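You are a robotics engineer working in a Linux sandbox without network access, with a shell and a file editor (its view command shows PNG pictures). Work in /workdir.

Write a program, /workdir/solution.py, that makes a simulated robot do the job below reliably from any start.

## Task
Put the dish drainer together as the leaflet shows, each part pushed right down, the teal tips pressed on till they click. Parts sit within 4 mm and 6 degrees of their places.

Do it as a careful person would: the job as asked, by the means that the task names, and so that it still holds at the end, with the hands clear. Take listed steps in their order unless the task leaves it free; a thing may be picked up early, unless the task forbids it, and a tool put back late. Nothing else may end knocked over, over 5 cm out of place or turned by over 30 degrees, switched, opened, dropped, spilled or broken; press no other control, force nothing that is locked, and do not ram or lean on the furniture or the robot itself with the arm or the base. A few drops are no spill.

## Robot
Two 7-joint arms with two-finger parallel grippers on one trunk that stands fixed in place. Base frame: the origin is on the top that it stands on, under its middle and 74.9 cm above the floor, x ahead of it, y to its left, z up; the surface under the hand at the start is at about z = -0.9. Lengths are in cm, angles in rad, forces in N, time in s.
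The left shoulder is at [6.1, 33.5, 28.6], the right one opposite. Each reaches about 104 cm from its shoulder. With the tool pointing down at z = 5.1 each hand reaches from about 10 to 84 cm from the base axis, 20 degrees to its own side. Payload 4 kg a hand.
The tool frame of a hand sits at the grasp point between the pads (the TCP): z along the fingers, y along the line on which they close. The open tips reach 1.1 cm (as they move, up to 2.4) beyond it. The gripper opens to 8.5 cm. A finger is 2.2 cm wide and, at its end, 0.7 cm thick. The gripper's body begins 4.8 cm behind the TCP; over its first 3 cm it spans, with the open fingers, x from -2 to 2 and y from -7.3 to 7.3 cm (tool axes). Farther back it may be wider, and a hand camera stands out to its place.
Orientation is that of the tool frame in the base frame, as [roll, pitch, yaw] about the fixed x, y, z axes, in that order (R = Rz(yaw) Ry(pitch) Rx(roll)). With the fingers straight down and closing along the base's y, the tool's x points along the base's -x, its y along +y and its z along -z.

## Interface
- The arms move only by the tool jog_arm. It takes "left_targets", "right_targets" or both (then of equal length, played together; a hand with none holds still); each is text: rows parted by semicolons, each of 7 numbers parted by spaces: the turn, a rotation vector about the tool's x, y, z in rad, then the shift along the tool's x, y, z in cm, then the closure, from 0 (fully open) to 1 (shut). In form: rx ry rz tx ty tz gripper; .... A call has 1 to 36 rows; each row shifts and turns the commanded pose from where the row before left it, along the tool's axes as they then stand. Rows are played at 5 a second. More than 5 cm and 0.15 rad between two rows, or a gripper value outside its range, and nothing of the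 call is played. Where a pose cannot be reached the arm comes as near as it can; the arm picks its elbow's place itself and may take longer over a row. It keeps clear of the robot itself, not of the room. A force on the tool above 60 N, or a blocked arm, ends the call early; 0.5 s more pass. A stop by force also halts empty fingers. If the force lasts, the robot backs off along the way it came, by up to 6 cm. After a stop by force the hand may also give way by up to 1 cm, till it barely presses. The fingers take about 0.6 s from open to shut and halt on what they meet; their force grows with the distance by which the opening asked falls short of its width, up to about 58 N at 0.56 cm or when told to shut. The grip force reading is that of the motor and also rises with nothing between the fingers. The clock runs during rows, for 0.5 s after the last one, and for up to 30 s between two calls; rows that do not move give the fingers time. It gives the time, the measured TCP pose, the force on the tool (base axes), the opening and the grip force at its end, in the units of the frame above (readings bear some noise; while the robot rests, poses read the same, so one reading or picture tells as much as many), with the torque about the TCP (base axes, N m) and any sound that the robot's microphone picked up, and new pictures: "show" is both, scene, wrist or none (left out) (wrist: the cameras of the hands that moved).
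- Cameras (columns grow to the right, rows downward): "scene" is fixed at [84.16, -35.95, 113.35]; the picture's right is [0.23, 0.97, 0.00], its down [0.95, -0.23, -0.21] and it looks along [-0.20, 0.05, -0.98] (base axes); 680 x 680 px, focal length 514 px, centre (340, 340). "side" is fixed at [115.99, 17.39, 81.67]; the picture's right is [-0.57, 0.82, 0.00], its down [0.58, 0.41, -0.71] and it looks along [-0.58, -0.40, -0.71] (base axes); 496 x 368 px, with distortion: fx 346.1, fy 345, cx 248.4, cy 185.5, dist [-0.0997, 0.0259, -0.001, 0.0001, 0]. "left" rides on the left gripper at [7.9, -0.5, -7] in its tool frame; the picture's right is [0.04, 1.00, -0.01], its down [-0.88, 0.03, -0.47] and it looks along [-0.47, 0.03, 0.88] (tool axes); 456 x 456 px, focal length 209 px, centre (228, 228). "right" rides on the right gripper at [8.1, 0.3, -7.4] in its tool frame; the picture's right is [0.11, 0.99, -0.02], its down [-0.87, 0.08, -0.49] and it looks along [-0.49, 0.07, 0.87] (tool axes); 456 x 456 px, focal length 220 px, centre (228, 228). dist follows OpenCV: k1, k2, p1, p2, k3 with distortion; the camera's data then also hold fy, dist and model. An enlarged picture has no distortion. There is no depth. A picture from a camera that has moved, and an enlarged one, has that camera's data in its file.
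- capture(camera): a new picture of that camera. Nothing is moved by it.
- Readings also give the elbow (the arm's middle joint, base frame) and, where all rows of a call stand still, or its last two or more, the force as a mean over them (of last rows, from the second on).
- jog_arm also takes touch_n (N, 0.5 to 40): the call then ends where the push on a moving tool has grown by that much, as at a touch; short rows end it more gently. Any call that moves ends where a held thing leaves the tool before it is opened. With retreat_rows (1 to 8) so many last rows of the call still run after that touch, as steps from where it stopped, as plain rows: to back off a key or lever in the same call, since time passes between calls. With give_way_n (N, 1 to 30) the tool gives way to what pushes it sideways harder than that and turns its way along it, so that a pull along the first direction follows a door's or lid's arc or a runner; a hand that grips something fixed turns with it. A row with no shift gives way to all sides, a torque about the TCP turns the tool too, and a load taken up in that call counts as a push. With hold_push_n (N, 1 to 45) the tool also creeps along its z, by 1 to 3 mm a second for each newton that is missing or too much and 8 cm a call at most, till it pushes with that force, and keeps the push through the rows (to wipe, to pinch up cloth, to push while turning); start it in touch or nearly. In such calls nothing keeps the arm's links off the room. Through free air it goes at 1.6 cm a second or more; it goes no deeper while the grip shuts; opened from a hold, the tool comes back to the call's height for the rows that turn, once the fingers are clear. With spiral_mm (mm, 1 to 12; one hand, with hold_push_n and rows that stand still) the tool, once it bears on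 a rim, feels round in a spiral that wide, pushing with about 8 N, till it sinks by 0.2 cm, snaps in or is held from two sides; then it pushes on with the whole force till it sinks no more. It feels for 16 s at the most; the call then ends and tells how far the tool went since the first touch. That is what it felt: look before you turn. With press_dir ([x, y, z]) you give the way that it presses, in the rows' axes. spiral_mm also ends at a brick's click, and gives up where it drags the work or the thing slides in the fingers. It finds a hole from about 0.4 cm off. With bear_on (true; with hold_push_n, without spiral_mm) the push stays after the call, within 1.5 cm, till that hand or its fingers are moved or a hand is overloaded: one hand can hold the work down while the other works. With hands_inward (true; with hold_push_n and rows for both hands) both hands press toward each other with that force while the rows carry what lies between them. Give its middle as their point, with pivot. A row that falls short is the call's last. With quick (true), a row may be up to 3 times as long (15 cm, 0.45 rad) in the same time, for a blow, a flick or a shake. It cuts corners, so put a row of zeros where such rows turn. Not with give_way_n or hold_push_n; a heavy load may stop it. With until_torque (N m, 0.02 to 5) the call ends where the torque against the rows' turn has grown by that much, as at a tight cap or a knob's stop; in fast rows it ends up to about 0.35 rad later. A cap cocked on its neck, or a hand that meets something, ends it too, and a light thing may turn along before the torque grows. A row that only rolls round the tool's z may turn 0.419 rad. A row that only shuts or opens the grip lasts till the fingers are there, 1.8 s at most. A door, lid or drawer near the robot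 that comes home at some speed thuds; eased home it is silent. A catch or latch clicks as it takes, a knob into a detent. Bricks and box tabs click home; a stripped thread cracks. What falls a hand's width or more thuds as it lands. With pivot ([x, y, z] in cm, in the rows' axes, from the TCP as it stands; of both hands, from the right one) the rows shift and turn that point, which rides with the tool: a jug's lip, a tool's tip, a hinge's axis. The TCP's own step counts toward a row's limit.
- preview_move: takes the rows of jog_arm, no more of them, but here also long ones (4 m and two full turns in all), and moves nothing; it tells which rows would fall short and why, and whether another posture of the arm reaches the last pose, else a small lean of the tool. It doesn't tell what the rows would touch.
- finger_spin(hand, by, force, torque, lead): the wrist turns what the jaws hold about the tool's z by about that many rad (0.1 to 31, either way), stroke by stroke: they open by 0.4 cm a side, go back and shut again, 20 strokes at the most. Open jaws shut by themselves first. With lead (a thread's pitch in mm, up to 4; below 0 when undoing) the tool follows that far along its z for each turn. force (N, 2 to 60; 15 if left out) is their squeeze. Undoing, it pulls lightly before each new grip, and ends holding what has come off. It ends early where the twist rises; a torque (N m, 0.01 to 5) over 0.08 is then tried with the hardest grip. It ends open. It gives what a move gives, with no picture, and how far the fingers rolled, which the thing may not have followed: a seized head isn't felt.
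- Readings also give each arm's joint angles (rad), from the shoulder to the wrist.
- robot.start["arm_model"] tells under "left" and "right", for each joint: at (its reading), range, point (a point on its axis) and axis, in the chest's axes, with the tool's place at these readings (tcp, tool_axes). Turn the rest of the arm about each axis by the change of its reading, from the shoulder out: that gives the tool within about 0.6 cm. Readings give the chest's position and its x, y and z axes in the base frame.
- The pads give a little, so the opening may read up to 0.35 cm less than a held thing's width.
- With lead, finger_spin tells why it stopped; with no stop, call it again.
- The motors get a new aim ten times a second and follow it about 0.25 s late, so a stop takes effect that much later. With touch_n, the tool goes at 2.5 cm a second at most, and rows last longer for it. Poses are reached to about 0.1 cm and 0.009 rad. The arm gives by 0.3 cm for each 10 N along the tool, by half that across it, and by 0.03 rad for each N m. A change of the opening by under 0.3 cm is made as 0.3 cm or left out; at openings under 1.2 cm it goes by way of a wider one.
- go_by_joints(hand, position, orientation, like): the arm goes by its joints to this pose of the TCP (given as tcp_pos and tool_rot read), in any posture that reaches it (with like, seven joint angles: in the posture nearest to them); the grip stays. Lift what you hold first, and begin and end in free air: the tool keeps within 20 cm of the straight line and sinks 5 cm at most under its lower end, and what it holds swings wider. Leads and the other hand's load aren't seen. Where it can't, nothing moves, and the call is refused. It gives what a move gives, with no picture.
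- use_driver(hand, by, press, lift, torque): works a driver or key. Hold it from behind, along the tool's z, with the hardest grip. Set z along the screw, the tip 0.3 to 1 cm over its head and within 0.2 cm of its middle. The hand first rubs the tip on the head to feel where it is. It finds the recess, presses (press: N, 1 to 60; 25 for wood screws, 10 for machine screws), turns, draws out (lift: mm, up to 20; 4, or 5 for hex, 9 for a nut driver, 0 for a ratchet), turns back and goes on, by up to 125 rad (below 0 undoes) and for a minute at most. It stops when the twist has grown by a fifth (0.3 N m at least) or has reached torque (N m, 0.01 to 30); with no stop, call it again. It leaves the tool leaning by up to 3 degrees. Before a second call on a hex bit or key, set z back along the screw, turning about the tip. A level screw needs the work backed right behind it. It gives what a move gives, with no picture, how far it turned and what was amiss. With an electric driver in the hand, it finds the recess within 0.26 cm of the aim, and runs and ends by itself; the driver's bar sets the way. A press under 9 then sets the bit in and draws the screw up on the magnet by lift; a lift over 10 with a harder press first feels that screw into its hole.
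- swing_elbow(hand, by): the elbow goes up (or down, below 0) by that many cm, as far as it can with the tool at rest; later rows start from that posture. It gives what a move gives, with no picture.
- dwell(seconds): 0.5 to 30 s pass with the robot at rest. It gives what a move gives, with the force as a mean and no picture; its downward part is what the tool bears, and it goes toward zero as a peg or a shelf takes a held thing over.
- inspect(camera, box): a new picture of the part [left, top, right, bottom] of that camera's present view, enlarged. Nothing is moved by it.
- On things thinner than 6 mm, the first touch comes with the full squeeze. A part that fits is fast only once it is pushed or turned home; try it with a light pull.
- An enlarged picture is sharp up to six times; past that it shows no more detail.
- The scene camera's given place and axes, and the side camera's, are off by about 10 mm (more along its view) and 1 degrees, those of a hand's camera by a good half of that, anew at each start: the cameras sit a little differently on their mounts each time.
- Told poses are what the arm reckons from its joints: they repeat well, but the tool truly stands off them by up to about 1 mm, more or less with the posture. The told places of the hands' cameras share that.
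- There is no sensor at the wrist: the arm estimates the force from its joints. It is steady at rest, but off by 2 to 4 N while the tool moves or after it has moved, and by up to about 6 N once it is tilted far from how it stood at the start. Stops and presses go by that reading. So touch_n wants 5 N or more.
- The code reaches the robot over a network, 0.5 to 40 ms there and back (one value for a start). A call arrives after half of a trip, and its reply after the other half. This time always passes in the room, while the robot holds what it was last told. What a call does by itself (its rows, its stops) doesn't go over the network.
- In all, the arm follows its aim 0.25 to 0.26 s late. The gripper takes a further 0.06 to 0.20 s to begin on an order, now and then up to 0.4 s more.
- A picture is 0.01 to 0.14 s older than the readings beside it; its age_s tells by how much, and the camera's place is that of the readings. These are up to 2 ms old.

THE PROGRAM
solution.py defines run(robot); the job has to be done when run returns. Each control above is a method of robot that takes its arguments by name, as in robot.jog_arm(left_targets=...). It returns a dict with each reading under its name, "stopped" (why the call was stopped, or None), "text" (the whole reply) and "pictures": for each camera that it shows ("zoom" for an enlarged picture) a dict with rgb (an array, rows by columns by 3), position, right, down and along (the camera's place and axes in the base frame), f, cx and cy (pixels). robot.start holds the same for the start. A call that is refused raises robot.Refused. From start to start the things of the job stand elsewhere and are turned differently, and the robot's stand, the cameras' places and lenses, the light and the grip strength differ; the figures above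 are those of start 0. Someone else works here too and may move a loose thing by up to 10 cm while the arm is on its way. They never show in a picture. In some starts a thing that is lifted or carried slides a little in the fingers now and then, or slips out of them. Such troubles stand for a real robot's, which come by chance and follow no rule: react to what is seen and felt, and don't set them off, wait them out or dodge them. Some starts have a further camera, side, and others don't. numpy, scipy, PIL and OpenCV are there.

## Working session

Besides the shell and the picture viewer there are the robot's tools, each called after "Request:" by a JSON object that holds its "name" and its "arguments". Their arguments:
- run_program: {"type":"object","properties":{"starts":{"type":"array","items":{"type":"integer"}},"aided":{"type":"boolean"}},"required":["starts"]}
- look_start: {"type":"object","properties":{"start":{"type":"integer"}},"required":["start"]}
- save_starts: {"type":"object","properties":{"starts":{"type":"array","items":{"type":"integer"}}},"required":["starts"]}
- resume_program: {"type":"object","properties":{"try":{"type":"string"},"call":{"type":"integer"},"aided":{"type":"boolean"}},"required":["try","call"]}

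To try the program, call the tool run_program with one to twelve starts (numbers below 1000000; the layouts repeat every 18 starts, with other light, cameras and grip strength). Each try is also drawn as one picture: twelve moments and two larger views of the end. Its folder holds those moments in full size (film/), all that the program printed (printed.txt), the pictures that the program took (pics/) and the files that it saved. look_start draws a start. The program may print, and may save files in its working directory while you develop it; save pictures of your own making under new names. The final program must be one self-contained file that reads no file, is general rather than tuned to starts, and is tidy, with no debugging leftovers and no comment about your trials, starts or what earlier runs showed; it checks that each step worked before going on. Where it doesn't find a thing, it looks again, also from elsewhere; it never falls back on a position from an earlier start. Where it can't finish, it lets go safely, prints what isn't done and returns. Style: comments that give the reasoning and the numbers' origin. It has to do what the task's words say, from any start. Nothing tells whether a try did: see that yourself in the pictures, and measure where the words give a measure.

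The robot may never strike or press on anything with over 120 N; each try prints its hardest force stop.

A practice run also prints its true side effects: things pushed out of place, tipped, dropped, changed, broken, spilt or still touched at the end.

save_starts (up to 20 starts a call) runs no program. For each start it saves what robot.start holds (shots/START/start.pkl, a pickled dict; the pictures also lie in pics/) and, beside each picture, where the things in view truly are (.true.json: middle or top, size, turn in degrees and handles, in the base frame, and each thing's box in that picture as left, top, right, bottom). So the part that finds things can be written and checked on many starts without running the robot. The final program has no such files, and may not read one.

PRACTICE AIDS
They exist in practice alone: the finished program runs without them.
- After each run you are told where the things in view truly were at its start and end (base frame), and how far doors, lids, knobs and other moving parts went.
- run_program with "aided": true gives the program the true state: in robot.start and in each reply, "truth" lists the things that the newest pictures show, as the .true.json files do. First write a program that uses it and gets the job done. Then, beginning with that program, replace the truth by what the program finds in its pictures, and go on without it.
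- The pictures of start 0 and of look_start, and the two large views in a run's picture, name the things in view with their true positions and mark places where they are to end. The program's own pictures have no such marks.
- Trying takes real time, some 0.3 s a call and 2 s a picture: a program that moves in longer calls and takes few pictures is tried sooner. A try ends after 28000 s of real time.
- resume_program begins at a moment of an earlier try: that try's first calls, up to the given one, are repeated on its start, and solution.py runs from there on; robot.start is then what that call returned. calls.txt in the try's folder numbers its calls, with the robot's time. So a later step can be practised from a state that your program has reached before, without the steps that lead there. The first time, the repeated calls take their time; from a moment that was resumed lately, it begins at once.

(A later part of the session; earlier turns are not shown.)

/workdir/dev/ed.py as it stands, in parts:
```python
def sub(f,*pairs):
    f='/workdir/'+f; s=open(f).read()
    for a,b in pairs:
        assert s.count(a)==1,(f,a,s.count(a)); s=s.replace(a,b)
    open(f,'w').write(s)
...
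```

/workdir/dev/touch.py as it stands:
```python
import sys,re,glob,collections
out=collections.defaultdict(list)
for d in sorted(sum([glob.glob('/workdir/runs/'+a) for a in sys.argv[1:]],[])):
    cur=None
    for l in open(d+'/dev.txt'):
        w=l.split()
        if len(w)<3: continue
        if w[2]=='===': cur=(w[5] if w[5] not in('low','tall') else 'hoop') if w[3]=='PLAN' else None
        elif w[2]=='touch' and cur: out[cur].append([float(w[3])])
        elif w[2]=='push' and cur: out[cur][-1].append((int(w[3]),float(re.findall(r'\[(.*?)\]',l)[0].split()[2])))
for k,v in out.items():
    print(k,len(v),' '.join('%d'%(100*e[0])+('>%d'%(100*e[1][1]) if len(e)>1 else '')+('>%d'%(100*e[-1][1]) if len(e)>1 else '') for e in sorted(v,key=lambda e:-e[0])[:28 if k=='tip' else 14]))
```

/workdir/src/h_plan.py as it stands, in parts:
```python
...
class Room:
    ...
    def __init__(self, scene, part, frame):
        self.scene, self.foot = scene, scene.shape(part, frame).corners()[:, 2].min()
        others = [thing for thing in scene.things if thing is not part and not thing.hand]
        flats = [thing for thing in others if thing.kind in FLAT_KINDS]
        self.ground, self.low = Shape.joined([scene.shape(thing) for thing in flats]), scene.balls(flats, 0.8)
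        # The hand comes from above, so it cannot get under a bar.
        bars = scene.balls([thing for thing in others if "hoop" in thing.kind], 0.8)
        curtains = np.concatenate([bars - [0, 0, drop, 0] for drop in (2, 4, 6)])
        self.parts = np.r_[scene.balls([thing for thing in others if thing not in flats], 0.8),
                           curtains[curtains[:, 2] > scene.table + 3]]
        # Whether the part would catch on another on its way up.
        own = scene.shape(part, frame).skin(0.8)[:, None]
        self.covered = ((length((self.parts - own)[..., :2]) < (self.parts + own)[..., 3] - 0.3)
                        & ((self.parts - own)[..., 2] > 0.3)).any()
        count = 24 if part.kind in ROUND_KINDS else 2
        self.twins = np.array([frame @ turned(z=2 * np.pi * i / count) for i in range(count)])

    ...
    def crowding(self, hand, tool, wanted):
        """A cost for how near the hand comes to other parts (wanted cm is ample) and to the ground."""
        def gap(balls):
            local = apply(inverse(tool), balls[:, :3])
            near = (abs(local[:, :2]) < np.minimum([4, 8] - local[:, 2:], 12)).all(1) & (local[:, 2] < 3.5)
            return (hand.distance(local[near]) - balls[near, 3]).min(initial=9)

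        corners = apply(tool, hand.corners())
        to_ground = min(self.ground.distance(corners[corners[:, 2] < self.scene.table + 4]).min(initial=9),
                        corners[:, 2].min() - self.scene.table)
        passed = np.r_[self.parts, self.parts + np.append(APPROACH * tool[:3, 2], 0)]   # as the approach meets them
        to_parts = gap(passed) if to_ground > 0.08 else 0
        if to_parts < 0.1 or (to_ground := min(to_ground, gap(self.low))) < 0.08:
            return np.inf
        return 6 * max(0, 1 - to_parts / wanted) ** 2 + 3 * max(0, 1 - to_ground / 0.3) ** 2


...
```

```bash
cd /workdir && grep -n "clutter" src/*.py; cat dev/ed.py; cat dev/t3.py dev/t4.py; sed -n 1,60p src/d_scene.py
```

```text
src/d_scene.py:25:        self.clutter = {}   # for each side, balls in what has been seen on the table besides the kit
src/g_survey.py:324:        scene.clutter[arm.side] = [(*mark, scene.table + height, 1.5) for mark in marks
def sub(f,*pairs):
    f='/workdir/'+f; s=open(f).read()
    for a,b in pairs:
        assert s.count(a)==1,(f,a,s.count(a)); s=s.replace(a,b)
    open(f,'w').write(s)
def between(f,a,b,new):
    f='/workdir/'+f; s=open(f).read(); assert s.count(a)==1,(a,s.count(a)); i=s.index(a); j=s.index(b,i+len(a)) if b else len(s)
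    open(f,'w').write(s[:i]+new+s[j:])
# replay the searches of runs
from off import *
import off,re
class FR: pass
def searches(r):
    for l in open(r.d+'/dev.txt'):
        if ' SEARCH ' in l:
            m=re.search(r'\[(.*)\] (\d+) (\d+)',l); yield np.array(eval(m[1])+(0,)),int(m[2]),int(m[3])
def setup(r,mid,i,n):
    r.restore(i); sc=r.scene
    for t,m in zip(sc.things,r.meta[i]['things']): t.place=m[3] or None
    rig=FR(); rig.scene=sc; return Survey(rig),[r.view(k) for k in range(i,i+n)][::-1]
if __name__=='__main__':
  log=[]; off.D=lambda *a: log.append(a)
  for name in sys.argv[1:]:
    r=Run(name); t0=time.time(); log.clear()
    for k,(mid,i,n) in enumerate(list(searches(r))[:2]):
        S,vs=setup(r,mid,i,n); S.review(vs,mid,15); print([v.shift[:3,3].round(2) for v in vs[::4]])
        S.find_parts(vs,Planes(vs,mid,21),[q for q in KIT if ('hoop' in q)==k])
        if k==0: mont([overlay(r.scene,v) for v in vs[::2][:8]],4,'/tmp/m.png')
    print(name,[(l[1][:4],l[2]) for l in log if l[0] in('  confirm','   fallen') and l[2]>.45],'%.0fs'%(time.time()-t0))
from off import *
class Fake:
    Refused=Exception
    def __init__(s,i): s.start=load(i)
for i in [int(a) for a in sys.argv[1:]] or [26 if i==8 else i for i in range(18)]:
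    T=sorted(truth(i),key=lambda t:t['name']!='drainer base'); sc=Scene(); rig=Rig(Fake(i),sc); sc.things=true_things(T); sc.scale=T[0]['size'][0]/30
    P=Planner(rig); t=time.time(); out=[]
    for pl in leaflet():
        parts=[p for p in sc.all(pl.kind) if not p.place]
        if not parts: continue
        p=P.plan(parts,pl.frame(sc))
        if p is None: out.append('NONE'); part=parts[0]
        else:
            part=p.part; tl=np.degrees(np.arccos(-p.pick[2,2]))
            out.append('%s%.1f'%(p.arm.side[0],p.cost)+('/%.0f'%tl if tl>1 else ''))
        pl.part=part; part.place=pl; part.frame=pl.frame(sc)
    print(i,' '.join(o+(' |' if k in(2,5,6,7,11) else '') for k,o in enumerate(out)),'%.0fs'%(time.time()-t),flush=True)


# --------------------------------------------------------------------------
# What is believed about the table, and how pictures correct it.
# --------------------------------------------------------------------------

FROM_GUESS = [0.6, 0.5, 0.4, 0.3, 0.2, 0.1]     # edge search ranges, round by round
FROM_NEAR = [0.3, 0.2, 0.12, 0.08]


def leeway(across, up, tilt, yaw, pivot=None):
    """How far a pose may be off: six deviations, in the axes of a pivot given relative to the thing."""
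    return np.array([across, across, up, tilt, tilt, yaw]), np.eye(4) if pivot is None else pivot


def evidence(share, count):
    """How much a fit speaks for a pose: edges found count for it, edges missed against it."""
    return count * (share - 0.5)


class Scene:
    def __init__(self):
        self.things, self.places = [], leaflet()
        self.scale = 1.0
        self.clutter = {}   # for each side, balls in what has been seen on the table besides the kit
        self.mounts = {camera: np.eye(4) for camera in ("left", "right")}
        self.brackets = {}  # each hand camera's told pose in its tool frame

    def all(self, *kinds):
        return [thing for thing in self.things if thing.kind in kinds]

    @property
    def base(self):
        return self.all("base")[0]

    @property
    def table(self):
        return self.base.frame[2, 3]

    def loose(self, *kinds):
        return [part for part in self.all(*kinds or KIT) if not part.place and not part.hand]

    def middle(self, kind):
        """A part's middle, as a pose in its own frame."""
        return pose((0, 0, HEIGHT[kind] * self.scale / 2))

    def centre(self, part):
        return (part.frame @ self.middle(part.kind))[:3, 3]

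    def floor(self, points):
        """The height of the table, or of a tray's or the base's floor, under each point."""
        heights = np.full(len(points), self.table)
        for flat in self.all(*FLAT_KINDS):
            half = self.shape(flat).half[0]
            heights[(abs(apply(inverse(flat.frame), points)[:, :2]) < half[:2]).all(1)] += 2 * half[2]
        return heights

    def above_floor(self, thing):
        balls = self.balls([thing], 0.4)
        return (balls[:, 2] - balls[:, 3] - self.floor(balls[:, :3])).min()
```

```bash
cd /workdir/dev && python3 - <<'E'
from ed import *
sub('src/h_plan.py',
("""                           curtains[curtains[:, 2] > scene.table + 3]]
""","""                           curtains[curtains[:, 2] > scene.table + 3]]
        self.clutter = np.reshape(sum(scene.clutter.values(), []), (-1, 4))
"""),
("""        return 6 * max(0, 1 - to_parts / wanted) ** 2 + 3 * max(0, 1 - to_ground / 0.3) ** 2
""","""        return (6 * max(0, 1 - to_parts / wanted) ** 2 + 3 * max(0, 1 - to_ground / 0.3) ** 2
                + 3 * (gap(self.clutter) < 0))
"""))
E
cd .. && bash dev/build.sh && cd dev && ls ../runs | tail -12 && (timeout 560 python3 t4.py 0 1 2 3 4 5 6 7 26 > /tmp/t4a.txt 2>&1 & timeout 560 python3 t3.py 016_start18 016_start24 016_start29 016_start30 016_start44 2>&1 | grep start | cut -c1-600; wait; cat /tmp/t4a.txt)
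```

```text
014_start2
014_start7
015_start7
015_start9
016_start18
016_start24
016_start29
016_start30
016_start31
016_start32
016_start34
016_start44
016_start18 [('hold', 0.97), ('divi', 0.94), ('peg', 0.88), ('peg', 0.89), ('peg', 0.86), ('peg', 0.82), ('tip', 0.93), ('tip', 1.0), ('tip', 0.99), ('tip', 1.0), ('tall', 0.95), ('tall', 0.94), ('tall', 0.97), ('low ', 0.96), ('low ', 0.99), ('low ', 0.98)] 11s
016_start24 [('hold', 0.96), ('divi', 0.92), ('peg', 0.81), ('peg', 0.83), ('peg', 0.86), ('peg', 0.88), ('tip', 0.98), ('tip', 1.0), ('tip', 1.0), ('tip', 0.97), ('tall', 0.97), ('tall', 0.96), ('tall', 0.96), ('low ', 0.96), ('low ', 0.97), ('low ', 0.97)] 12s
016_start29 [('hold', 0.94), ('divi', 0.77), ('peg', 0.9), ('peg', 0.9), ('peg', 0.73), ('peg', 0.88), ('tip', 0.95), ('tip', 0.93), ('tip', 0.96), ('tip', 0.97), ('tall', 0.95), ('tall', 0.9), ('tall', 0.89), ('low ', 0.97), ('low ', 0.96), ('low ', 0.99)] 11s
016_start30 [('hold', 0.99), ('divi', 0.87), ('peg', 0.96), ('peg', 0.96), ('peg', 0.79), ('peg', 0.95), ('tip', 1.0), ('tip', 0.99), ('tip', 0.99), ('tip', 1.0), ('tall', 0.94), ('tall', 0.96), ('tall', 0.94), ('low ', 0.98), ('low ', 0.98), ('low ', 0.96)] 9s
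016_start44 [('hold', 0.92), ('divi', 0.9), ('peg', 0.85), ('peg', 0.89), ('peg', 0.88), ('peg', 0.86), ('tip', 0.98), ('tip', 0.95), ('tip', 0.9), ('tip', 0.97), ('tall', 0.94), ('tall', 0.93), ('tall', 0.93), ('low ', 0.96), ('low ', 0.98), ('low ', 0.99)] 9s
0 r0.0 r1.0/9 r2.0/9 | r0.1 r0.1 r0.1 | l0.3 | r3.6/36 | r0.0 r0.1 r0.4/9 r0.7/9 | r0.6/9 r0.7 r1.0/9 2s
1 r0.4 r0.7 r1.1/9 | r0.0 r0.0 r0.0 | l0.1 | l0.2 | l0.9/9 l0.5/9 l0.3 l0.0 | r1.6/18 l1.0/9 l0.4 3s
2 r0.1 r0.4 r1.0 | r0.1 r0.1 r0.2 | l0.0 | l0.3 | l0.0 l0.0 l0.0 l0.0 | l0.3 l0.3 l0.3 2s
3 r0.0 r0.8/9 r3.9/9 | r0.0 r0.0 r0.8/9 | l0.1 | l0.3 | l0.8/9 l0.4/9 l0.2 l0.0 | l1.6/18 l0.8/9 l0.3 6s
4 r0.3 r0.9 r1.6/18 | r0.1 r0.3 r0.6/9 | l0.2 | l0.3 | r1.0/9 l1.1/18 l0.7/9 l0.4/9 | r1.6/18 l1.9/18 l1.3/9 4s
5 r0.1 r0.7/9 r7.3/17 | r0.0 r0.0 r0.1 | l0.1 | l0.3 | l0.3 l0.0 l0.0 l0.0 | l0.5 l0.3 l0.3 8s
6 r0.4 r1.5/9 r2.0/9 | r0.0 r0.1 r0.2 | l0.4 | l0.2 | l0.5 l0.0 l0.0 l0.0 | l0.4 l0.3 l0.3 3s
7 r0.4 r0.4 r0.8 | r0.0 r0.2 r0.0 | l0.1 | l0.3 | r0.0 r0.1 l0.2 l0.0 | r0.6 r0.6 l0.4 2s
26 r0.0 r0.0 r0.0 | r0.0 r0.8 r0.1 | l0.1 | l0.6 | r0.8 l1.2/18 l0.8/9 l0.9/9 | r1.6/18 r2.2/18 l1.8/18 3s
```

Request:
{"name": "run_program", "arguments": {"starts": [47,49]}}

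```text
start 47: the program ran to its end; ended at 936 s after 719 calls; force stops 0; side effects: none; picture: runs/017_start47/film.png
truly, at the start (base frame, cm): drainer base middle [56.1, -5.5, 1.1], turned 111.0 degrees; tall black hoop middle [67.7, -40.3, 5.4], turned -58.0 degrees; tall black hoop middle [79.2, -32.5, 5.4], turned -15.0 degrees; tall black hoop middle [66.4, -26.9, 5.4], turned -88.0 degrees; low teal hoop middle [79.6, -38.0, 3.6], turned 130.0 degrees; low teal hoop middle [66.1, -31.3, 3.6], turned 79.0 degrees; low teal hoop middle [76.1, -24.3, 3.6], turned -97.0 degrees; black peg middle [68.3, 19.7, 4.8], turned 53.0 degrees; black peg middle [62.8, 23.2, 4.8], turned -65.0 degrees; black peg middle [57.1, 21.1, 4.8], turned -143.0 degrees; black peg middle [53.5, 20.1, 4.8], turned -135.0 degrees; cutlery holder middle [56.2, 33.7, 4.4], turned -101.0 degrees; black divider middle [65.5, 34.4, 5.5], turned 104.0 degrees; teal tip middle [68.3, 27.5, 0.9], turned -4.0 degrees; teal tip middle [61.2, 26.2, 0.9], turned -118.0 degrees; teal tip middle [57.9, 24.9, 0.9], turned -55.0 degrees
truly, at the end (base frame, cm): drainer base middle [56.1, -5.6, 1.1], turned 111.0 degrees; tall black hoop middle [56.8, -16.4, 6.3], turned -69.0 degrees; tall black hoop middle [57.9, -19.1, 6.3], turned -69.0 degrees; tall black hoop middle [55.8, -13.7, 6.3], turned -69.0 degrees; low teal hoop middle [54.8, -11.0, 4.5], turned 111.0 degrees; low teal hoop middle [53.8, -8.2, 4.5], turned 111.0 degrees; low teal hoop middle [52.7, -5.6, 4.5], turned -69.0 degrees; black peg middle [62.8, -4.1, 5.8], turned 30.0 degrees; black peg middle [60.7, 1.2, 5.8], turned -74.0 degrees; black peg middle [64.8, -9.4, 5.8], turned -167.0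 degrees; black peg middle [66.9, -14.8, 5.8], turned -159.0 degrees; cutlery holder middle [49.5, 3.0, 5.3], turned -69.0 degrees; black divider middle [49.5, 3.0, 6.8], turned 111.0 degrees; teal tip middle [62.8, -4.1, 10.7], turned 47.0 degrees; teal tip middle [64.8, -9.5, 10.6], turned -97.0 degrees; teal tip middle [60.7, 1.2, 10.7], turned -33.0 degrees
The dish drainer is put together.

start 49: the program ran to its end; ended at 1036 s after 806 calls; force stops 0; side effects: none; picture: runs/017_start49/film.png
truly, at the start (base frame, cm): drainer base middle [52.3, -9.9, 0.8], turned 89.0 degrees; tall black hoop middle [48.8, -40.1, 5.1], turned 7.0 degrees; tall black hoop middle [59.8, -41.2, 5.1], turned 0.0 degrees; tall black hoop middle [60.3, -31.8, 5.1], turned 86.0 degrees; low teal hoop middle [58.8, -47.6, 3.3], turned -97.0 degrees; low teal hoop middle [47.7, -46.1, 3.3], turned -120.0 degrees; low teal hoop middle [48.6, -33.7, 3.3], turned 92.0 degrees; black peg middle [70.7, 13.3, 4.5], turned -76.0 degrees; black peg middle [65.8, 11.9, 4.5], turned 31.0 degrees; black peg middle [60.7, 14.0, 4.5], turned -33.0 degrees; black peg middle [55.0, 14.0, 4.5], turned 17.0 degrees; cutlery holder middle [57.9, 25.3, 4.1], turned -100.0 degrees; black divider middle [71.3, 24.6, 5.2], turned 87.0 degrees; teal tip middle [69.0, 16.5, 0.6], turned 170.0 degrees; teal tip middle [65.8, 15.5, 0.6], turned 107.0 degrees; teal tip middle [62.1, 18.5, 0.6], turned 76.0 degrees
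truly, at the end (base frame, cm): drainer base middle [52.3, -10.0, 0.8], turned 90.0 degrees; tall black hoop middle [49.1, -20.3, 6.2], turned 90.0 degrees; tall black hoop middle [49.1, -23.2, 6.2], turned 90.0 degrees; tall black hoop middle [49.1, -17.4, 6.2], turned 90.0 degrees; low teal hoop middle [49.3, -8.8, 4.4], turned -90.0 degrees; low teal hoop middle [49.3, -14.5, 4.4], turned -90.0 degrees; low teal hoop middle [49.2, -11.7, 4.4], turned 90.0 degrees; black peg middle [59.1, -5.3, 5.5], turned -91.0 degrees; black peg middle [59.2, -16.7, 5.5], turned 2.0 degrees; black peg middle [59.2, -11.0, 5.5], turned -63.0 degrees; black peg middle [59.1, -22.4, 5.5], turned -13.0 degrees; cutlery holder middle [49.3, 0.4, 5.0], turned -90.0 degrees; black divider middle [49.3, 0.4, 6.5], turned 91.0 degrees; teal tip middle [59.2, -11.0, 10.3], turned -145.0 degrees; teal tip middle [59.2, -16.7, 10.3], turned 3.0 degrees; teal tip middle [59.1, -22.3, 10.3], turned 1.0 degrees
The dish drainer is put together.
```

```bash
cd /workdir && cp -r src /tmp/src_017 && N=12 python3 dev/sum.py '017*' | cut -c1-220 | head -60; python3 dev/touch.py '017*' | cut -c1-250 | head -30
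```

```text
017_start47 plans 16 pre (0.72, '8') sight (0.85, '6') F {'12': 26, '14': 26} check>=0.79 lat<=0.25 z -0.13..0.05 tilt<=0.017 | 935.9 #719 real 1466 s;
     437.1 #349 SLID ((0.81), 325) 122.75 131.0 (6)
     818.6 #639 BASE refound 0.71 [-0.03 -0.01 0.07] 0.00 (14)
017_start49 plans 16 pre (0.85, '10') sight (0.86, '7') F {'0': 44, '1': 26, '3': 26, '4': 31, '5': 44, '8': 44, '9': 31, '10': 26, '11': 31, '12': 31, '13': 31, '15': 26} check>=0.74 lat<=0.25 z -0.08..0.97 tilt<=0.040 
     197.2 #161 === TAMP 0 low hoop right (0)
     438.5 #365 === TAMP 5 tall hoop right (5)
     616.0 #497 === TAMP 8 peg right (8)
hoop 12 134>125>9 132>90>4 132>112>-17 124>109>-17 121>110>6 110>105>4 96>75>0 82>52>0 80>58>0 59>26>0 57>13>1 54>26>-11
holder 2 -6>-10>-11 -9>-9>-11
divider 2 775>774>15 14>13>12
peg 8 171>123>4 171>161>102 168>140>2 158>155>3 154>153>8 103>79>-1 95>79>-1 -50>-50>-54
tip 8 89>69>10 73>69>-17 73>56>-4 64>57>-17 53>50>-2 52>47>0 50>51>1 44>41>-8
```

View /workdir/runs/017_start49/film.png

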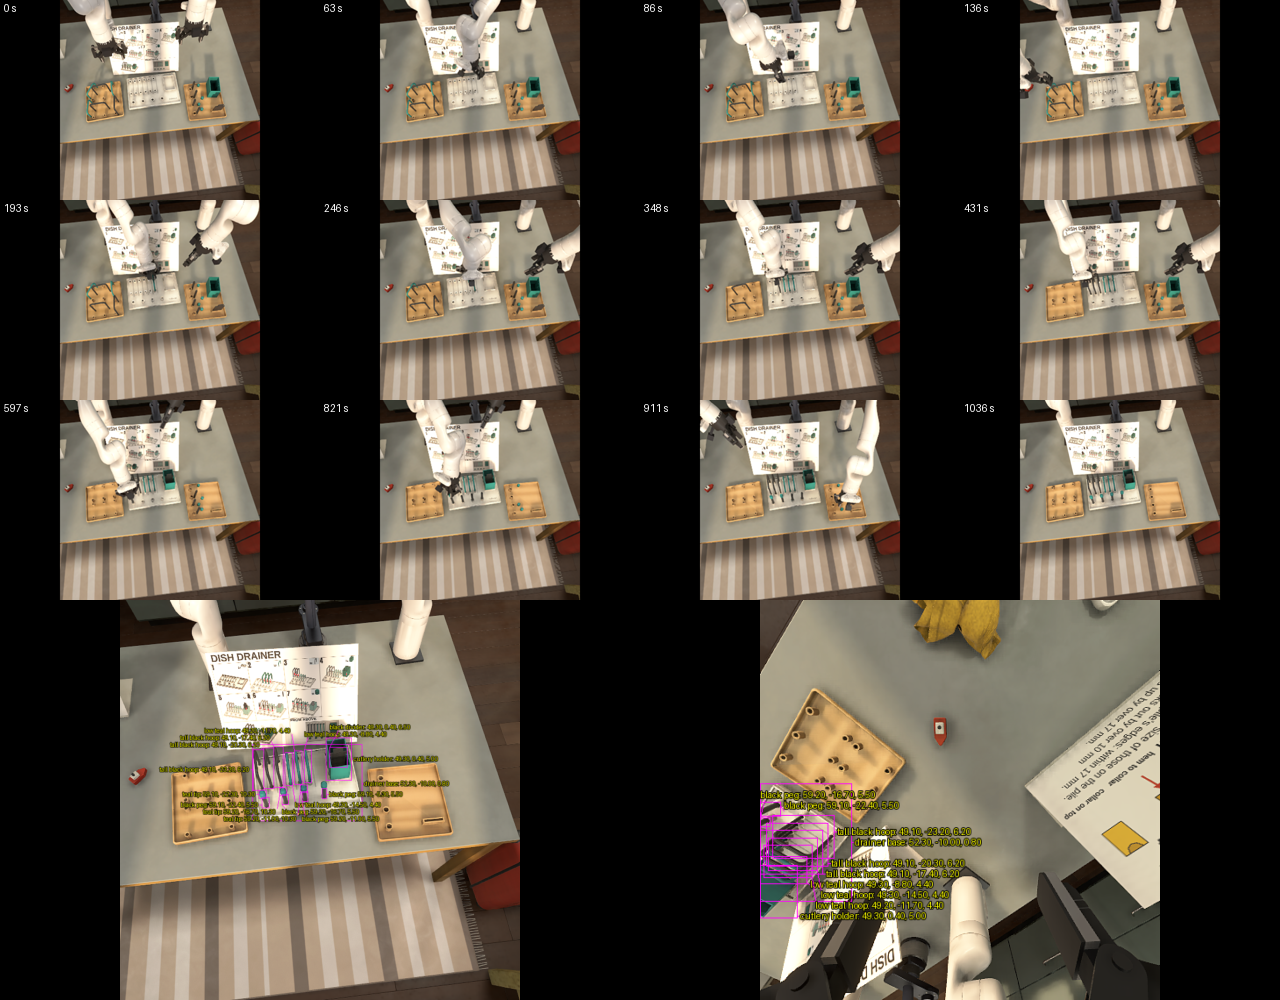

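Request:
{"name": "run_program", "arguments": {"starts": [19,20,21,22,23,25,27,28,33,35]}}

```text
start 19: the program ran to its end; ended at 2396 s after 1676 calls; force stops 0; side effects: none; picture: runs/018_start19/film.png
truly, at the start (base frame, cm): drainer base middle [49.9, -9.2, 0.7], turned 84.0 degrees; tall black hoop middle [54.6, -39.3, 4.9], turned -125.0 degrees; tall black hoop middle [65.3, -39.1, 4.9], turned 68.0 degrees; tall black hoop middle [56.3, -34.5, 4.9], turned 74.0 degrees; low teal hoop middle [68.8, -44.8, 3.1], turned -123.0 degrees; low teal hoop middle [57.5, -46.2, 3.1], turned -112.0 degrees; low teal hoop middle [65.9, -33.7, 3.1], turned -96.0 degrees; black peg middle [62.2, 26.1, 4.3], turned 38.0 degrees; black peg middle [59.1, 24.2, 4.3], turned 67.0 degrees; black peg middle [55.7, 21.4, 4.3], turned 22.0 degrees; black peg middle [51.6, 18.9, 4.3], turned -37.0 degrees; cutlery holder middle [48.4, 30.1, 3.9], turned -58.0 degrees; black divider middle [56.9, 34.9, 4.9], turned 124.0 degrees; teal tip middle [60.3, 30.9, 0.5], turned -141.0 degrees; teal tip middle [56.2, 27.2, 0.5], turned -85.0 degrees; teal tip middle [53.7, 25.2, 0.5], turned 19.0 degrees
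truly, at the end (base frame, cm): drainer base middle [49.7, -9.0, 0.7], turned 85.0 degrees; tall black hoop middle [45.5, -21.5, 5.8], turned -95.0 degrees; tall black hoop middle [45.7, -18.7, 5.8], turned 85.0 degrees; tall black hoop middle [46.0, -15.9, 5.8], turned 85.0 degrees; low teal hoop middle [46.8, -7.5, 4.0], turned -95.0 degrees; low teal hoop middle [46.5, -10.3, 4.0], turned -95.0 degrees; low teal hoop middle [46.3, -13.1, 4.1], turned -95.0 degrees; black peg middle [56.1, -10.6, 5.2], turned 12.0 degrees; black peg middle [56.6, -5.1, 5.2], turned 45.0 degrees; black peg middle [55.1, -21.6, 5.3], turned -13.0 degrees; black peg middle [55.7, -16.0, 5.2], turned -86.0 degrees; cutlery holder middle [47.6, 1.2, 4.8], turned -95.0 degrees; black divider middle [47.6, 1.2, 6.2], turned -96.0 degrees; teal tip middle [55.7, -16.1, 9.9], turned -57.0 degrees; teal tip middle [56.1, -10.6, 9.9], turned -58.0 degrees; teal tip middle [55.4, -18.5, 1.3], turned -1.0 degrees
Trying anew, as the divider is no longer where it was.
Trying anew, as the tip does not stand in its place.
Trying anew, as the left arm did not reach its goal.
Trying anew, as the tip does not stand in its place.
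Trying anew, as the fingers missed the tip.
Trying anew, as no tip was found that can be taken.
Trying anew, as no tip was found that can be taken.
Trying anew, as no tip was found that can be taken.
Trying anew, as no tip was found that can be taken.
Trying anew, as no tip was found that can be taken.
Trying anew, as no tip was found that can be taken.
Trying anew, as no tip was found that can be taken.
Trying anew, as no tip was found that can be taken.
Trying anew, as no tip was found that can be taken.
Trying anew, as no tip was found that can be taken.
Trying anew, as no tip was found that can be taken.
Trying anew, as no tip was found that can be taken.
Giving up, as a tip could not be fitted.
Not fitted: 1 x tip

start 20: the program ran to its end; ended at 853 s after 708 calls; force stops 0; side effects: none; picture: runs/018_start20/film.png
truly, at the start (base frame, cm): drainer base middle [42.2, 2.1, 0.8], turned 84.0 degrees; tall black hoop middle [58.5, -34.1, 4.7], turned 156.0 degrees; tall black hoop middle [44.1, -32.7, 4.7], turned 48.0 degrees; tall black hoop middle [45.3, -26.9, 4.7], turned -106.0 degrees; low teal hoop middle [52.1, -24.5, 3.1], turned -75.0 degrees; low teal hoop middle [47.0, -38.0, 3.1], turned 59.0 degrees; low teal hoop middle [53.9, -31.3, 3.1], turned 116.0 degrees; black peg middle [56.8, 29.2, 4.2], turned 178.0 degrees; black peg middle [50.5, 29.9, 4.2], turned 10.0 degrees; black peg middle [46.2, 30.1, 4.2], turned -125.0 degrees; black peg middle [43.2, 30.9, 4.2], turned -161.0 degrees; cutlery holder middle [48.3, 41.1, 3.8], turned 93.0 degrees; black divider middle [59.7, 38.3, 4.7], turned 73.0 degrees; teal tip middle [58.4, 32.7, 0.6], turned 27.0 degrees; teal tip middle [52.5, 33.9, 0.6], turned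 -62.0 degrees; teal tip middle [48.3, 34.7, 0.6], turned 58.0 degrees
truly, at the end (base frame, cm): drainer base middle [42.2, 2.1, 0.8], turned 84.0 degrees; tall black hoop middle [38.2, -9.5, 5.5], turned 84.0 degrees; tall black hoop middle [38.4, -6.9, 5.5], turned 84.0 degrees; tall black hoop middle [38.7, -4.3, 5.5], turned -96.0 degrees; low teal hoop middle [39.5, 3.5, 3.9], turned -96.0 degrees; low teal hoop middle [39.0, -1.7, 3.9], turned 84.0 degrees; low teal hoop middle [39.2, 0.9, 3.9], turned 84.0 degrees; black peg middle [48.8, 5.7, 5.0], turned 142.0 degrees; black peg middle [47.8, -4.6, 5.0], turned -26.0 degrees; black peg middle [48.2, 0.6, 5.0], turned -161.0 degrees; black peg middle [47.2, -9.7, 5.0], turned 148.0 degrees; cutlery holder middle [40.3, 11.8, 4.6], turned 84.0 degrees; black divider middle [40.3, 11.8, 6.0], turned -96.0 degrees; teal tip middle [48.2, 0.6, 9.4], turned 51.0 degrees; teal tip middle [47.8, -4.6, 9.4], turned -8.0 degrees; teal tip middle [47.2, -9.8, 9.4], turned 112.0 degrees
The dish drainer is put together.

start 21: the program ran to its end; ended at 906 s after 770 calls; force stops 0; side effects: none; picture: runs/018_start21/film.png
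truly, at the start (base frame, cm): drainer base middle [56.9, 0.9, 1.4], turned 101.0 degrees; tall black hoop middle [65.4, -32.2, 5.4], turned -102.0 degrees; tall black hoop middle [73.8, -27.8, 5.4], turned 165.0 degrees; tall black hoop middle [59.7, -21.8, 5.4], turned 111.0 degrees; low teal hoop middle [71.6, -24.1, 3.7], turned 164.0 degrees; low teal hoop middle [64.0, -26.0, 3.7], turned -48.0 degrees; low teal hoop middle [68.3, -20.0, 3.7], turned -59.0 degrees; black peg middle [67.6, 29.2, 4.9], turned -153.0 degrees; black peg middle [60.0, 31.2, 4.9], turned -98.0 degrees; black peg middle [54.8, 27.4, 4.9], turned 107.0 degrees; black peg middle [50.4, 27.9, 4.9], turned 154.0 degrees; cutlery holder middle [53.7, 39.6, 4.4], turned 137.0 degrees; black divider middle [63.2, 42.3, 5.5], turned 103.0 degrees; teal tip middle [62.7, 33.8, 1.2], turned 30.0 degrees; teal tip middle [59.9, 35.0, 1.2], turned -79.0 degrees; teal tip middle [54.9, 33.1, 1.2], turned 75.0 degrees
truly, at the end (base frame, cm): drainer base middle [56.9, 0.9, 1.4], turned 101.0 degrees; tall black hoop middle [55.9, -9.1, 6.3], turned -79.0 degrees; tall black hoop middle [56.5, -11.8, 6.3], turned 101.0 degrees; tall black hoop middle [55.4, -6.5, 6.3], turned 101.0 degrees; low teal hoop middle [54.9, -3.9, 4.6], turned 102.0 degrees; low teal hoop middle [54.4, -1.2, 4.6], turned -79.0 degrees; low teal hoop middle [53.8, 1.5, 4.6], turned -79.0 degrees; black peg middle [64.4, -4.0, 5.7], turned 173.0 degrees; black peg middle [65.4, -9.2, 5.7], turned -134.0 degrees; black peg middle [62.3, 6.4, 5.7], turned 84.0 degrees; black peg middle [63.3, 1.2, 5.7], turned 119.0 degrees; cutlery holder middle [52.2, 9.9, 5.3], turned 101.0 degrees; black divider middle [52.2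, 9.9, 6.7], turned 101.0 degrees; teal tip middle [64.4, -4.0, 10.3], turned 58.0 degrees; teal tip middle [62.3, 6.4, 10.3], turned -52.0 degrees; teal tip middle [65.3, -9.2, 10.3], turned 100.0 degrees
Trying anew, as the fingers missed the tip.
The dish drainer is put together.

start 22: the program ran to its end; ended at 914 s after 698 calls; force stops 0; side effects: none; picture: runs/018_start22/film.png
truly, at the start (base frame, cm): drainer base middle [60.7, -4.0, 1.1], turned 100.0 degrees; tall black hoop middle [69.9, -44.1, 5.5], turned -58.0 degrees; tall black hoop middle [75.5, -35.0, 5.5], turned -74.0 degrees; tall black hoop middle [63.1, -33.1, 5.5], turned 139.0 degrees; low teal hoop middle [78.8, -39.3, 3.6], turned 137.0 degrees; low teal hoop middle [65.3, -38.1, 3.6], turned -11.0 degrees; low teal hoop middle [71.9, -26.5, 3.6], turned 159.0 degrees; black peg middle [69.5, 20.2, 4.9], turned -50.0 degrees; black peg middle [65.1, 21.0, 4.9], turned -43.0 degrees; black peg middle [58.9, 19.0, 4.9], turned 123.0 degrees; black peg middle [54.2, 16.8, 4.9], turned -31.0 degrees; cutlery holder middle [54.1, 29.1, 4.4], turned 16.0 degrees; black divider middle [67.6, 33.3, 5.5], turned 105.0 degrees; teal tip middle [70.3, 24.9, 0.9], turned -41.0 degrees; teal tip middle [63.5, 25.0, 0.9], turned -139.0 degrees; teal tip middle [58.0, 21.8, 0.9], turned -155.0 degrees
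truly, at the end (base frame, cm): drainer base middle [60.7, -4.0, 1.1], turned 100.0 degrees; tall black hoop middle [59.4, -14.8, 6.4], turned -80.0 degrees; tall black hoop middle [59.9, -17.6, 6.4], turned -79.0 degrees; tall black hoop middle [58.9, -11.9, 6.4], turned 100.0 degrees; low teal hoop middle [58.4, -9.1, 4.6], turned 100.0 degrees; low teal hoop middle [57.9, -6.2, 4.6], turned -80.0 degrees; low teal hoop middle [57.4, -3.3, 4.6], turned 100.0 degrees; black peg middle [66.6, 1.8, 5.8], turned -56.0 degrees; black peg middle [67.6, -3.8, 5.8], turned -62.0 degrees; black peg middle [68.5, -9.5, 5.8], turned 103.0 degrees; black peg middle [69.6, -15.1, 5.8], turned -66.0 degrees; cutlery holder middle [55.8, 5.7, 5.3], turned 100.0 degrees; black divider middle [55.8, 5.7, 6.9], turned 100.0 degrees; teal tip middle [66.6, 1.8, 10.7], turned 43.0 degrees; teal tip middle [67.6, -3.8, 10.7], turned -114.0 degrees; teal tip middle [68.6, -9.5, 10.7], turned 110.0 degrees
The dish drainer is put together.

start 23: the program ran to its end; ended at 1053 s after 839 calls; force stops 0; side effects: none; picture: runs/018_start23/film.png
truly, at the start (base frame, cm): drainer base middle [46.0, -3.8, 0.7], turned 94.0 degrees; tall black hoop middle [46.9, -35.3, 4.9], turned 56.0 degrees; tall black hoop middle [54.9, -43.0, 4.9], turned -133.0 degrees; tall black hoop middle [58.2, -31.1, 4.9], turned 30.0 degrees; low teal hoop middle [55.5, -40.2, 3.1], turned -128.0 degrees; low teal hoop middle [43.3, -39.4, 3.1], turned 57.0 degrees; low teal hoop middle [46.7, -27.3, 3.1], turned -104.0 degrees; black peg middle [62.9, 19.1, 4.3], turned 67.0 degrees; black peg middle [57.5, 17.5, 4.3], turned -89.0 degrees; black peg middle [52.2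, 18.1, 4.3], turned 49.0 degrees; black peg middle [48.3, 16.9, 4.3], turned -173.0 degrees; cutlery holder middle [53.5, 32.3, 3.9], turned -94.0 degrees; black divider middle [63.8, 30.5, 4.9], turned 88.0 degrees; teal tip middle [62.9, 23.2, 0.6], turned -172.0 degrees; teal tip middle [59.2, 21.5, 0.6], turned 156.0 degrees; teal tip middle [54.9, 21.7, 0.6], turned 61.0 degrees
truly, at the end (base frame, cm): drainer base middle [46.0, -3.8, 0.7], turned 94.0 degrees; tall black hoop middle [43.6, -11.1, 5.8], turned 94.0 degrees; tall black hoop middle [43.8, -13.9, 5.8], turned -86.0 degrees; tall black hoop middle [44.0, -16.7, 5.8], turned 95.0 degrees; low teal hoop middle [43.3, -8.3, 4.0], turned -86.0 degrees; low teal hoop middle [43.1, -5.6, 4.0], turned 95.0 degrees; low teal hoop middle [42.9, -2.8, 4.0], turned -86.0 degrees; black peg middle [53.3, -15.1, 5.2], turned 39.0 degrees; black peg middle [53.0, -9.7, 5.2], turned -116.0 degrees; black peg middle [52.6, -4.3, 5.2], turned 23.0 degrees; black peg middle [52.1, 1.1, 5.2], turned 160.0 degrees; cutlery holder middle [42.3, 5.9, 4.8], turned -86.0 degrees; black divider middle [42.3, 5.9, 6.2], turned 94.0 degrees; teal tip middle [52.1, 1.1, 9.8], turned -126.0 degrees; teal tip middle [53.0, -9.7, 9.9], turned -96.0 degrees; teal tip middle [52.6, -4.3, 9.9], turned 169.0 degrees
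Trying anew, as the tip is no longer where it was.
The dish drainer is put together.

start 25: the program ran to its end; ended at 1004 s after 811 calls; force stops 0; side effects: none; picture: runs/018_start25/film.png
truly, at the start (base frame, cm): drainer base middle [40.5, -18.2, 0.9], turned 79.0 degrees; tall black hoop middle [40.9, -60.6, 4.8], turned -33.0 degrees; tall black hoop middle [43.4, -55.1, 4.8], turned -95.0 degrees; tall black hoop middle [41.7, -50.2, 4.8], turned -126.0 degrees; low teal hoop middle [50.6, -60.8, 3.2], turned 75.0 degrees; low teal hoop middle [51.9, -54.9, 3.2], turned 19.0 degrees; low teal hoop middle [51.9, -49.0, 3.2], turned -148.0 degrees; black peg middle [62.4, -1.3, 4.3], turned 36.0 degrees; black peg middle [57.8, -0.2, 4.3], turned -62.0 degrees; black peg middle [54.6, 1.9, 4.3], turned -96.0 degrees; black peg middle [48.6, 2.0, 4.3], turned 177.0 degrees; cutlery holder middle [55.2, 11.5, 3.9], turned 48.0 degrees; black divider middle [65.5, 10.4, 4.9], turned 82.0 degrees; teal tip middle [61.8, 4.1, 0.7], turned -122.0 degrees; teal tip middle [57.3, 2.7, 0.7], turned 143.0 degrees; teal tip middle [53.3, 6.4, 0.7], turned -106.0 degrees
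truly, at the end (base frame, cm): drainer base middle [40.5, -18.1, 0.9], turned 79.0 degrees; tall black hoop middle [35.8, -26.8, 5.7], turned 79.0 degrees; tall black hoop middle [35.3, -29.4, 5.7], turned -101.0 degrees; tall black hoop middle [36.3, -24.3, 5.7], turned -101.0 degrees; low teal hoop middle [37.9, -16.5, 4.0], turned 79.0 degrees; low teal hoop middle [36.9, -21.7, 4.0], turned 79.0 degrees; low teal hoop middle [37.4, -19.1, 4.0], turned -101.0 degrees; black peg middle [45.4, -25.4, 5.2], turned 10.0 degrees; black peg middle [44.3, -30.5, 5.2], turned -73.0 degrees; black peg middle [46.4, -20.3, 5.2], turned -123.0 degrees; black peg middle [47.4, -15.2, 5.2], turned 151.0 degrees; cutlery holder middle [39.5, -8.4, 4.7], turned 79.0 degrees; black divider middle [39.6, -8.4, 6.1], turned 79.0 degrees; teal tip middle [46.4, -20.3, 9.6], turned -74.0 degrees; teal tip middle [47.4, -15.2, 9.6], turned -111.0 degrees; teal tip middle [44.3, -30.6, 9.6], turned 169.0 degrees
Trying anew, as the left arm stopped in row 1 (left hand): the held thing left the tool; the commanded pose is now the measured one.
Trying anew, as the tip is not seen in the hand.
Trying anew, as the tip is not seen in the hand.
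The dish drainer is put together.

start 27: the program ran to its end; ended at 801 s after 685 calls; force stops 0; side effects: none; picture: runs/018_start27/film.png
truly, at the start (base frame, cm): drainer base middle [48.1, 2.8, 1.2], turned 89.0 degrees; tall black hoop middle [55.2, -17.8, 5.3], turned -128.0 degrees; tall black hoop middle [42.3, -24.3, 5.3], turned -60.0 degrees; tall black hoop middle [55.4, -25.1, 5.3], turned 72.0 degrees; low teal hoop middle [44.7, -32.0, 3.6], turned 74.0 degrees; low teal hoop middle [44.4, -19.5, 3.6], turned 116.0 degrees; low teal hoop middle [53.7, -29.7, 3.6], turned -88.0 degrees; black peg middle [59.9, 26.9, 4.7], turned -36.0 degrees; black peg middle [55.9, 27.4, 4.7], turned -116.0 degrees; black peg middle [52.5, 24.9, 4.7], turned -117.0 degrees; black peg middle [44.1, 28.9, 4.7], turned -12.0 degrees; cutlery holder middle [50.4, 37.7, 4.3], turned -103.0 degrees; black divider middle [61.8, 37.8, 5.3], turned 84.0 degrees; teal tip middle [60.4, 31.6, 1.0], turned 140.0 degrees; teal tip middle [55.7, 30.5, 1.0], turned -53.0 degrees; teal tip middle [53.0, 29.3, 1.0], turned 44.0 degrees
truly, at the end (base frame, cm): drainer base middle [48.0, 2.7, 1.2], turned 88.0 degrees; tall black hoop middle [44.7, -9.8, 6.2], turned -91.0 degrees; tall black hoop middle [44.8, -4.3, 6.2], turned -92.0 degrees; tall black hoop middle [44.8, -7.0, 6.2], turned 88.0 degrees; low teal hoop middle [45.1, 4.0, 4.5], turned 88.0 degrees; low teal hoop middle [44.9, -1.5, 4.5], turned 88.0 degrees; low teal hoop middle [45.0, 1.2, 4.5], turned -92.0 degrees; black peg middle [54.6, 7.0, 5.6], turned -68.0 degrees; black peg middle [54.4, 1.6, 5.6], turned -147.0 degrees; black peg middle [54.1, -9.3, 5.6],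 turned -149.0 degrees; black peg middle [54.3, -3.8, 5.6], turned -44.0 degrees; cutlery holder middle [45.3, 12.7, 5.2], turned -92.0 degrees; black divider middle [45.3, 12.7, 6.6], turned -92.0 degrees; teal tip middle [54.4, 1.6, 10.3], turned 168.0 degrees; teal tip middle [54.3, -3.8, 10.3], turned -10.0 degrees; teal tip middle [54.6, 7.0, 10.3], turned 72.0 degrees
The dish drainer is put together.

start 28: the program ran to its end; ended at 4156 s after 3562 calls; force stops 0; side effects: none; picture: runs/018_start28/film.png
truly, at the start (base frame, cm): drainer base middle [49.2, -2.9, 1.2], turned 88.0 degrees; tall black hoop middle [53.6, -42.0, 5.5], turned -97.0 degrees; tall black hoop middle [65.6, -37.7, 5.5], turned -123.0 degrees; tall black hoop middle [53.6, -34.6, 5.5], turned -66.0 degrees; low teal hoop middle [63.1, -31.2, 3.7], turned 92.0 degrees; low teal hoop middle [61.8, -27.2, 3.7], turned 102.0 degrees; low teal hoop middle [52.7, -28.4, 3.7], turned -59.0 degrees; black peg middle [68.1, 21.8, 5.0], turned 20.0 degrees; black peg middle [59.4, 21.5, 5.0], turned 163.0 degrees; black peg middle [56.5, 20.4, 5.0], turned -88.0 degrees; black peg middle [51.3, 20.7, 5.0], turned 129.0 degrees; cutlery holder middle [56.3, 32.9, 4.5], turned 114.0 degrees; black divider middle [67.3, 32.8, 5.6], turned 87.0 degrees; teal tip middle [67.0, 27.6, 1.0], turned 149.0 degrees; teal tip middle [62.8, 24.6, 1.0], turned 19.0 degrees; teal tip middle [55.8, 26.0, 1.0], turned 82.0 degrees
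truly, at the end (base frame, cm): drainer base middle [49.2, -2.9, 1.2], turned 89.0 degrees; tall black hoop middle [45.9, -10.3, 6.5], turned -91.0 degrees; tall black hoop middle [45.8, -16.1, 6.5], turned -91.0 degrees; tall black hoop middle [45.8, -13.2, 6.5], turned -92.0 degrees; low teal hoop middle [46.0, -7.4, 4.7], turned 89.0 degrees; low teal hoop middle [46.1, -1.6, 4.7], turned 89.0 degrees; low teal hoop middle [46.0, -4.5, 4.7], turned -92.0 degrees; black peg middle [56.1, -4.2, 5.9], turned 5.0 degrees; black peg middle [56.1, 1.6, 5.9], turned 127.0 degrees; black peg middle [55.8, -9.9, 5.9], turned -121.0 degrees; black peg middle [55.7, -15.5, 5.9], turned 98.0 degrees; cutlery holder middle [46.4, 7.5, 5.4], turned 89.0 degrees; black divider middle [46.4, 7.6, 6.9], turned -91.0 degrees; teal tip middle [38.2, 35.1, 0.4], turned -180.0 degrees; teal tip middle [55.7, -15.5, 10.8], turned 93.0 degrees; teal tip middle [55.8, -9.9, 10.8], turned 141.0 degrees
Trying anew, as the left arm stopped in row 6 (left hand): the held thing left the tool; the commanded pose is now the measured one.
Trying anew, as the left arm stopped in row 9 (left hand): the held thing left the tool; the commanded pose is now the measured one.
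Trying anew, as the left arm stopped in row 6 (left hand): the held thing left the tool; the commanded pose is now the measured one.
Trying anew, as the fingers missed the tip.
Trying anew, as the left arm did not reach its goal.
Trying anew, as the hand met something on its way down to the tip.
Trying anew, as the fingers missed the tip.
Trying anew, as the hand met something on its way down to the tip.
Trying anew, as the tip is no longer where it was.
Trying anew, as the hand met something on its way down to the tip.
Trying anew, as the hand met something on its way down to the tip.
Trying anew, as the hand met something on its way down to the tip.
Trying anew, as the tip is no longer where it was.
Trying anew, as the tip is no longer where it was.
Trying anew, as the hand met something on its way down to the tip.
Giving up, as a tip could not be fitted.
Not fitted: 1 x tip

start 33: the program ran to its end; ended at 962 s after 768 calls; force stops 0; side effects: none; picture: runs/018_start33/film.png
truly, at the start (base frame, cm): drainer base middle [46.0, -5.8, 1.3], turned 80.0 degrees; tall black hoop middle [45.9, -43.5, 5.7], turned 42.0 degrees; tall black hoop middle [57.7, -39.3, 5.7], turned -33.0 degrees; tall black hoop middle [56.6, -30.2, 5.7], turned 95.0 degrees; low teal hoop middle [56.9, -35.3, 3.8], turned 123.0 degrees; low teal hoop middle [46.0, -36.9, 3.8], turned 24.0 degrees; low teal hoop middle [45.1, -30.5, 3.8], turned 98.0 degrees; black peg middle [60.2, 16.0, 5.1], turned 29.0 degrees; black peg middle [56.3, 17.3, 5.1], turned -148.0 degrees; black peg middle [50.2, 15.3, 5.1], turned -174.0 degrees; black peg middle [47.6, 17.6, 5.1], turned -152.0 degrees; cutlery holder middle [49.4, 28.3, 4.6], turned 111.0 degrees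; black divider middle [61.1, 28.4, 5.7], turned 104.0 degrees; teal tip middle [63.1, 18.1, 1.1], turned -179.0 degrees; teal tip middle [56.4, 20.5, 1.1], turned 108.0 degrees; teal tip middle [52.8, 22.3, 1.1], turned -37.0 degrees
truly, at the end (base frame, cm): drainer base middle [46.0, -5.8, 1.3], turned 80.0 degrees; tall black hoop middle [41.0, -15.5, 6.6], turned 80.0 degrees; tall black hoop middle [40.5, -18.4, 6.6], turned -100.0 degrees; tall black hoop middle [41.6, -12.7, 6.6], turned 80.0 degrees; low teal hoop middle [42.1, -9.8, 4.8], turned 80.0 degrees; low teal hoop middle [43.1, -4.0, 4.8], turned 79.0 degrees; low teal hoop middle [42.6, -6.9, 4.8], turned 80.0 degrees; black peg middle [51.5, -13.7, 6.0], turned 3.0 degrees; black peg middle [50.5, -19.4, 6.0], turned 172.0 degrees; black peg middle [53.6, -2.5, 6.0], turned 159.0 degrees; black peg middle [52.5, -8.1, 6.0], turned -177.0 degrees; cutlery holder middle [44.8, 5.0, 5.5], turned 80.0 degrees; black divider middle [44.8, 5.0, 7.1], turned 80.0 degrees; teal tip middle [53.6, -2.5, 10.9], turned -57.0 degrees; teal tip middle [51.5, -13.7, 10.9], turned 167.0 degrees; teal tip middle [52.5, -8.1, 10.9], turned 28.0 degrees
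The dish drainer is put together.

start 35: the program ran to its end; ended at 2178 s after 1485 calls; force stops 0; side effects: none; picture: runs/018_start35/film.png
truly, at the start (base frame, cm): drainer base middle [53.6, -4.7, 1.2], turned 94.0 degrees; tall black hoop middle [69.0, -39.5, 5.4], turned -54.0 degrees; tall black hoop middle [55.9, -37.9, 5.4], turned 141.0 degrees; tall black hoop middle [54.7, -32.2, 5.4], turned 151.0 degrees; low teal hoop middle [58.8, -42.5, 3.6], turned -81.0 degrees; low teal hoop middle [65.0, -34.5, 3.6], turned -43.0 degrees; low teal hoop middle [65.5, -29.2, 3.6], turned -79.0 degrees; black peg middle [70.2, 22.0, 4.9], turned 157.0 degrees; black peg middle [67.5, 23.7, 4.9], turned 29.0 degrees; black peg middle [62.8, 19.8, 4.9], turned 42.0 degrees; black peg middle [55.2, 17.9, 4.9], turned -11.0 degrees; cutlery holder middle [57.0, 32.7, 4.4], turned -75.0 degrees; black divider middle [68.5, 35.1, 5.5], turned 107.0 degrees; teal tip middle [70.4, 29.6, 1.0], turned 10.0 degrees; teal tip middle [63.6, 25.8, 1.0], turned 115.0 degrees; teal tip middle [59.2, 26.7, 1.0], turned 97.0 degrees
truly, at the end (base frame, cm): drainer base middle [53.7, -4.6, 1.2], turned 94.0 degrees; tall black hoop middle [51.4, -17.9, 6.4], turned -86.0 degrees; tall black hoop middle [51.3, -15.1, 6.4], turned 94.0 degrees; tall black hoop middle [51.1, -12.2, 6.4], turned 93.0 degrees; low teal hoop middle [50.9, -9.3, 4.6], turned -86.0 degrees; low teal hoop middle [50.5, -3.6, 4.6], turned -86.0 degrees; low teal hoop middle [50.7, -6.5, 4.6], turned -86.0 degrees; black peg middle [60.0, 0.4, 5.8], turned 144.0 degrees; black peg middle [60.4, -5.2, 5.8], turned 3.0 degrees; black peg middle [61.0, -11.0,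 5.8], turned 11.0 degrees; black peg middle [61.1, -16.4, 5.8], turned -35.0 degrees; cutlery holder middle [50.0, 5.3, 5.3], turned -86.0 degrees; black divider middle [50.0, 5.4, 6.8], turned 94.0 degrees; teal tip middle [58.4, -14.1, 1.8], turned 156.0 degrees; teal tip middle [61.0, -16.2, 10.7], turned 130.0 degrees; teal tip middle [57.8, -8.2, 1.8], turned -37.0 degrees
Trying anew, as the tip does not stand in its place.
Trying anew, as the tip is no longer where it was.
Trying anew, as the tip does not stand in its place.
Trying anew, as the left arm did not reach its goal.
Trying anew, as the tip does not stand in its place.
Trying anew, as the fingers missed the tip.
Trying anew, as the tip does not stand in its place.
Trying anew, as no tip was found that can be taken.
Trying anew, as no tip was found that can be taken.
Trying anew, as no tip was found that can be taken.
Trying anew, as no tip was found that can be taken.
Trying anew, as no tip was found that can be taken.
Giving up, as a tip could not be fitted.
Not fitted: 3 x tip
```

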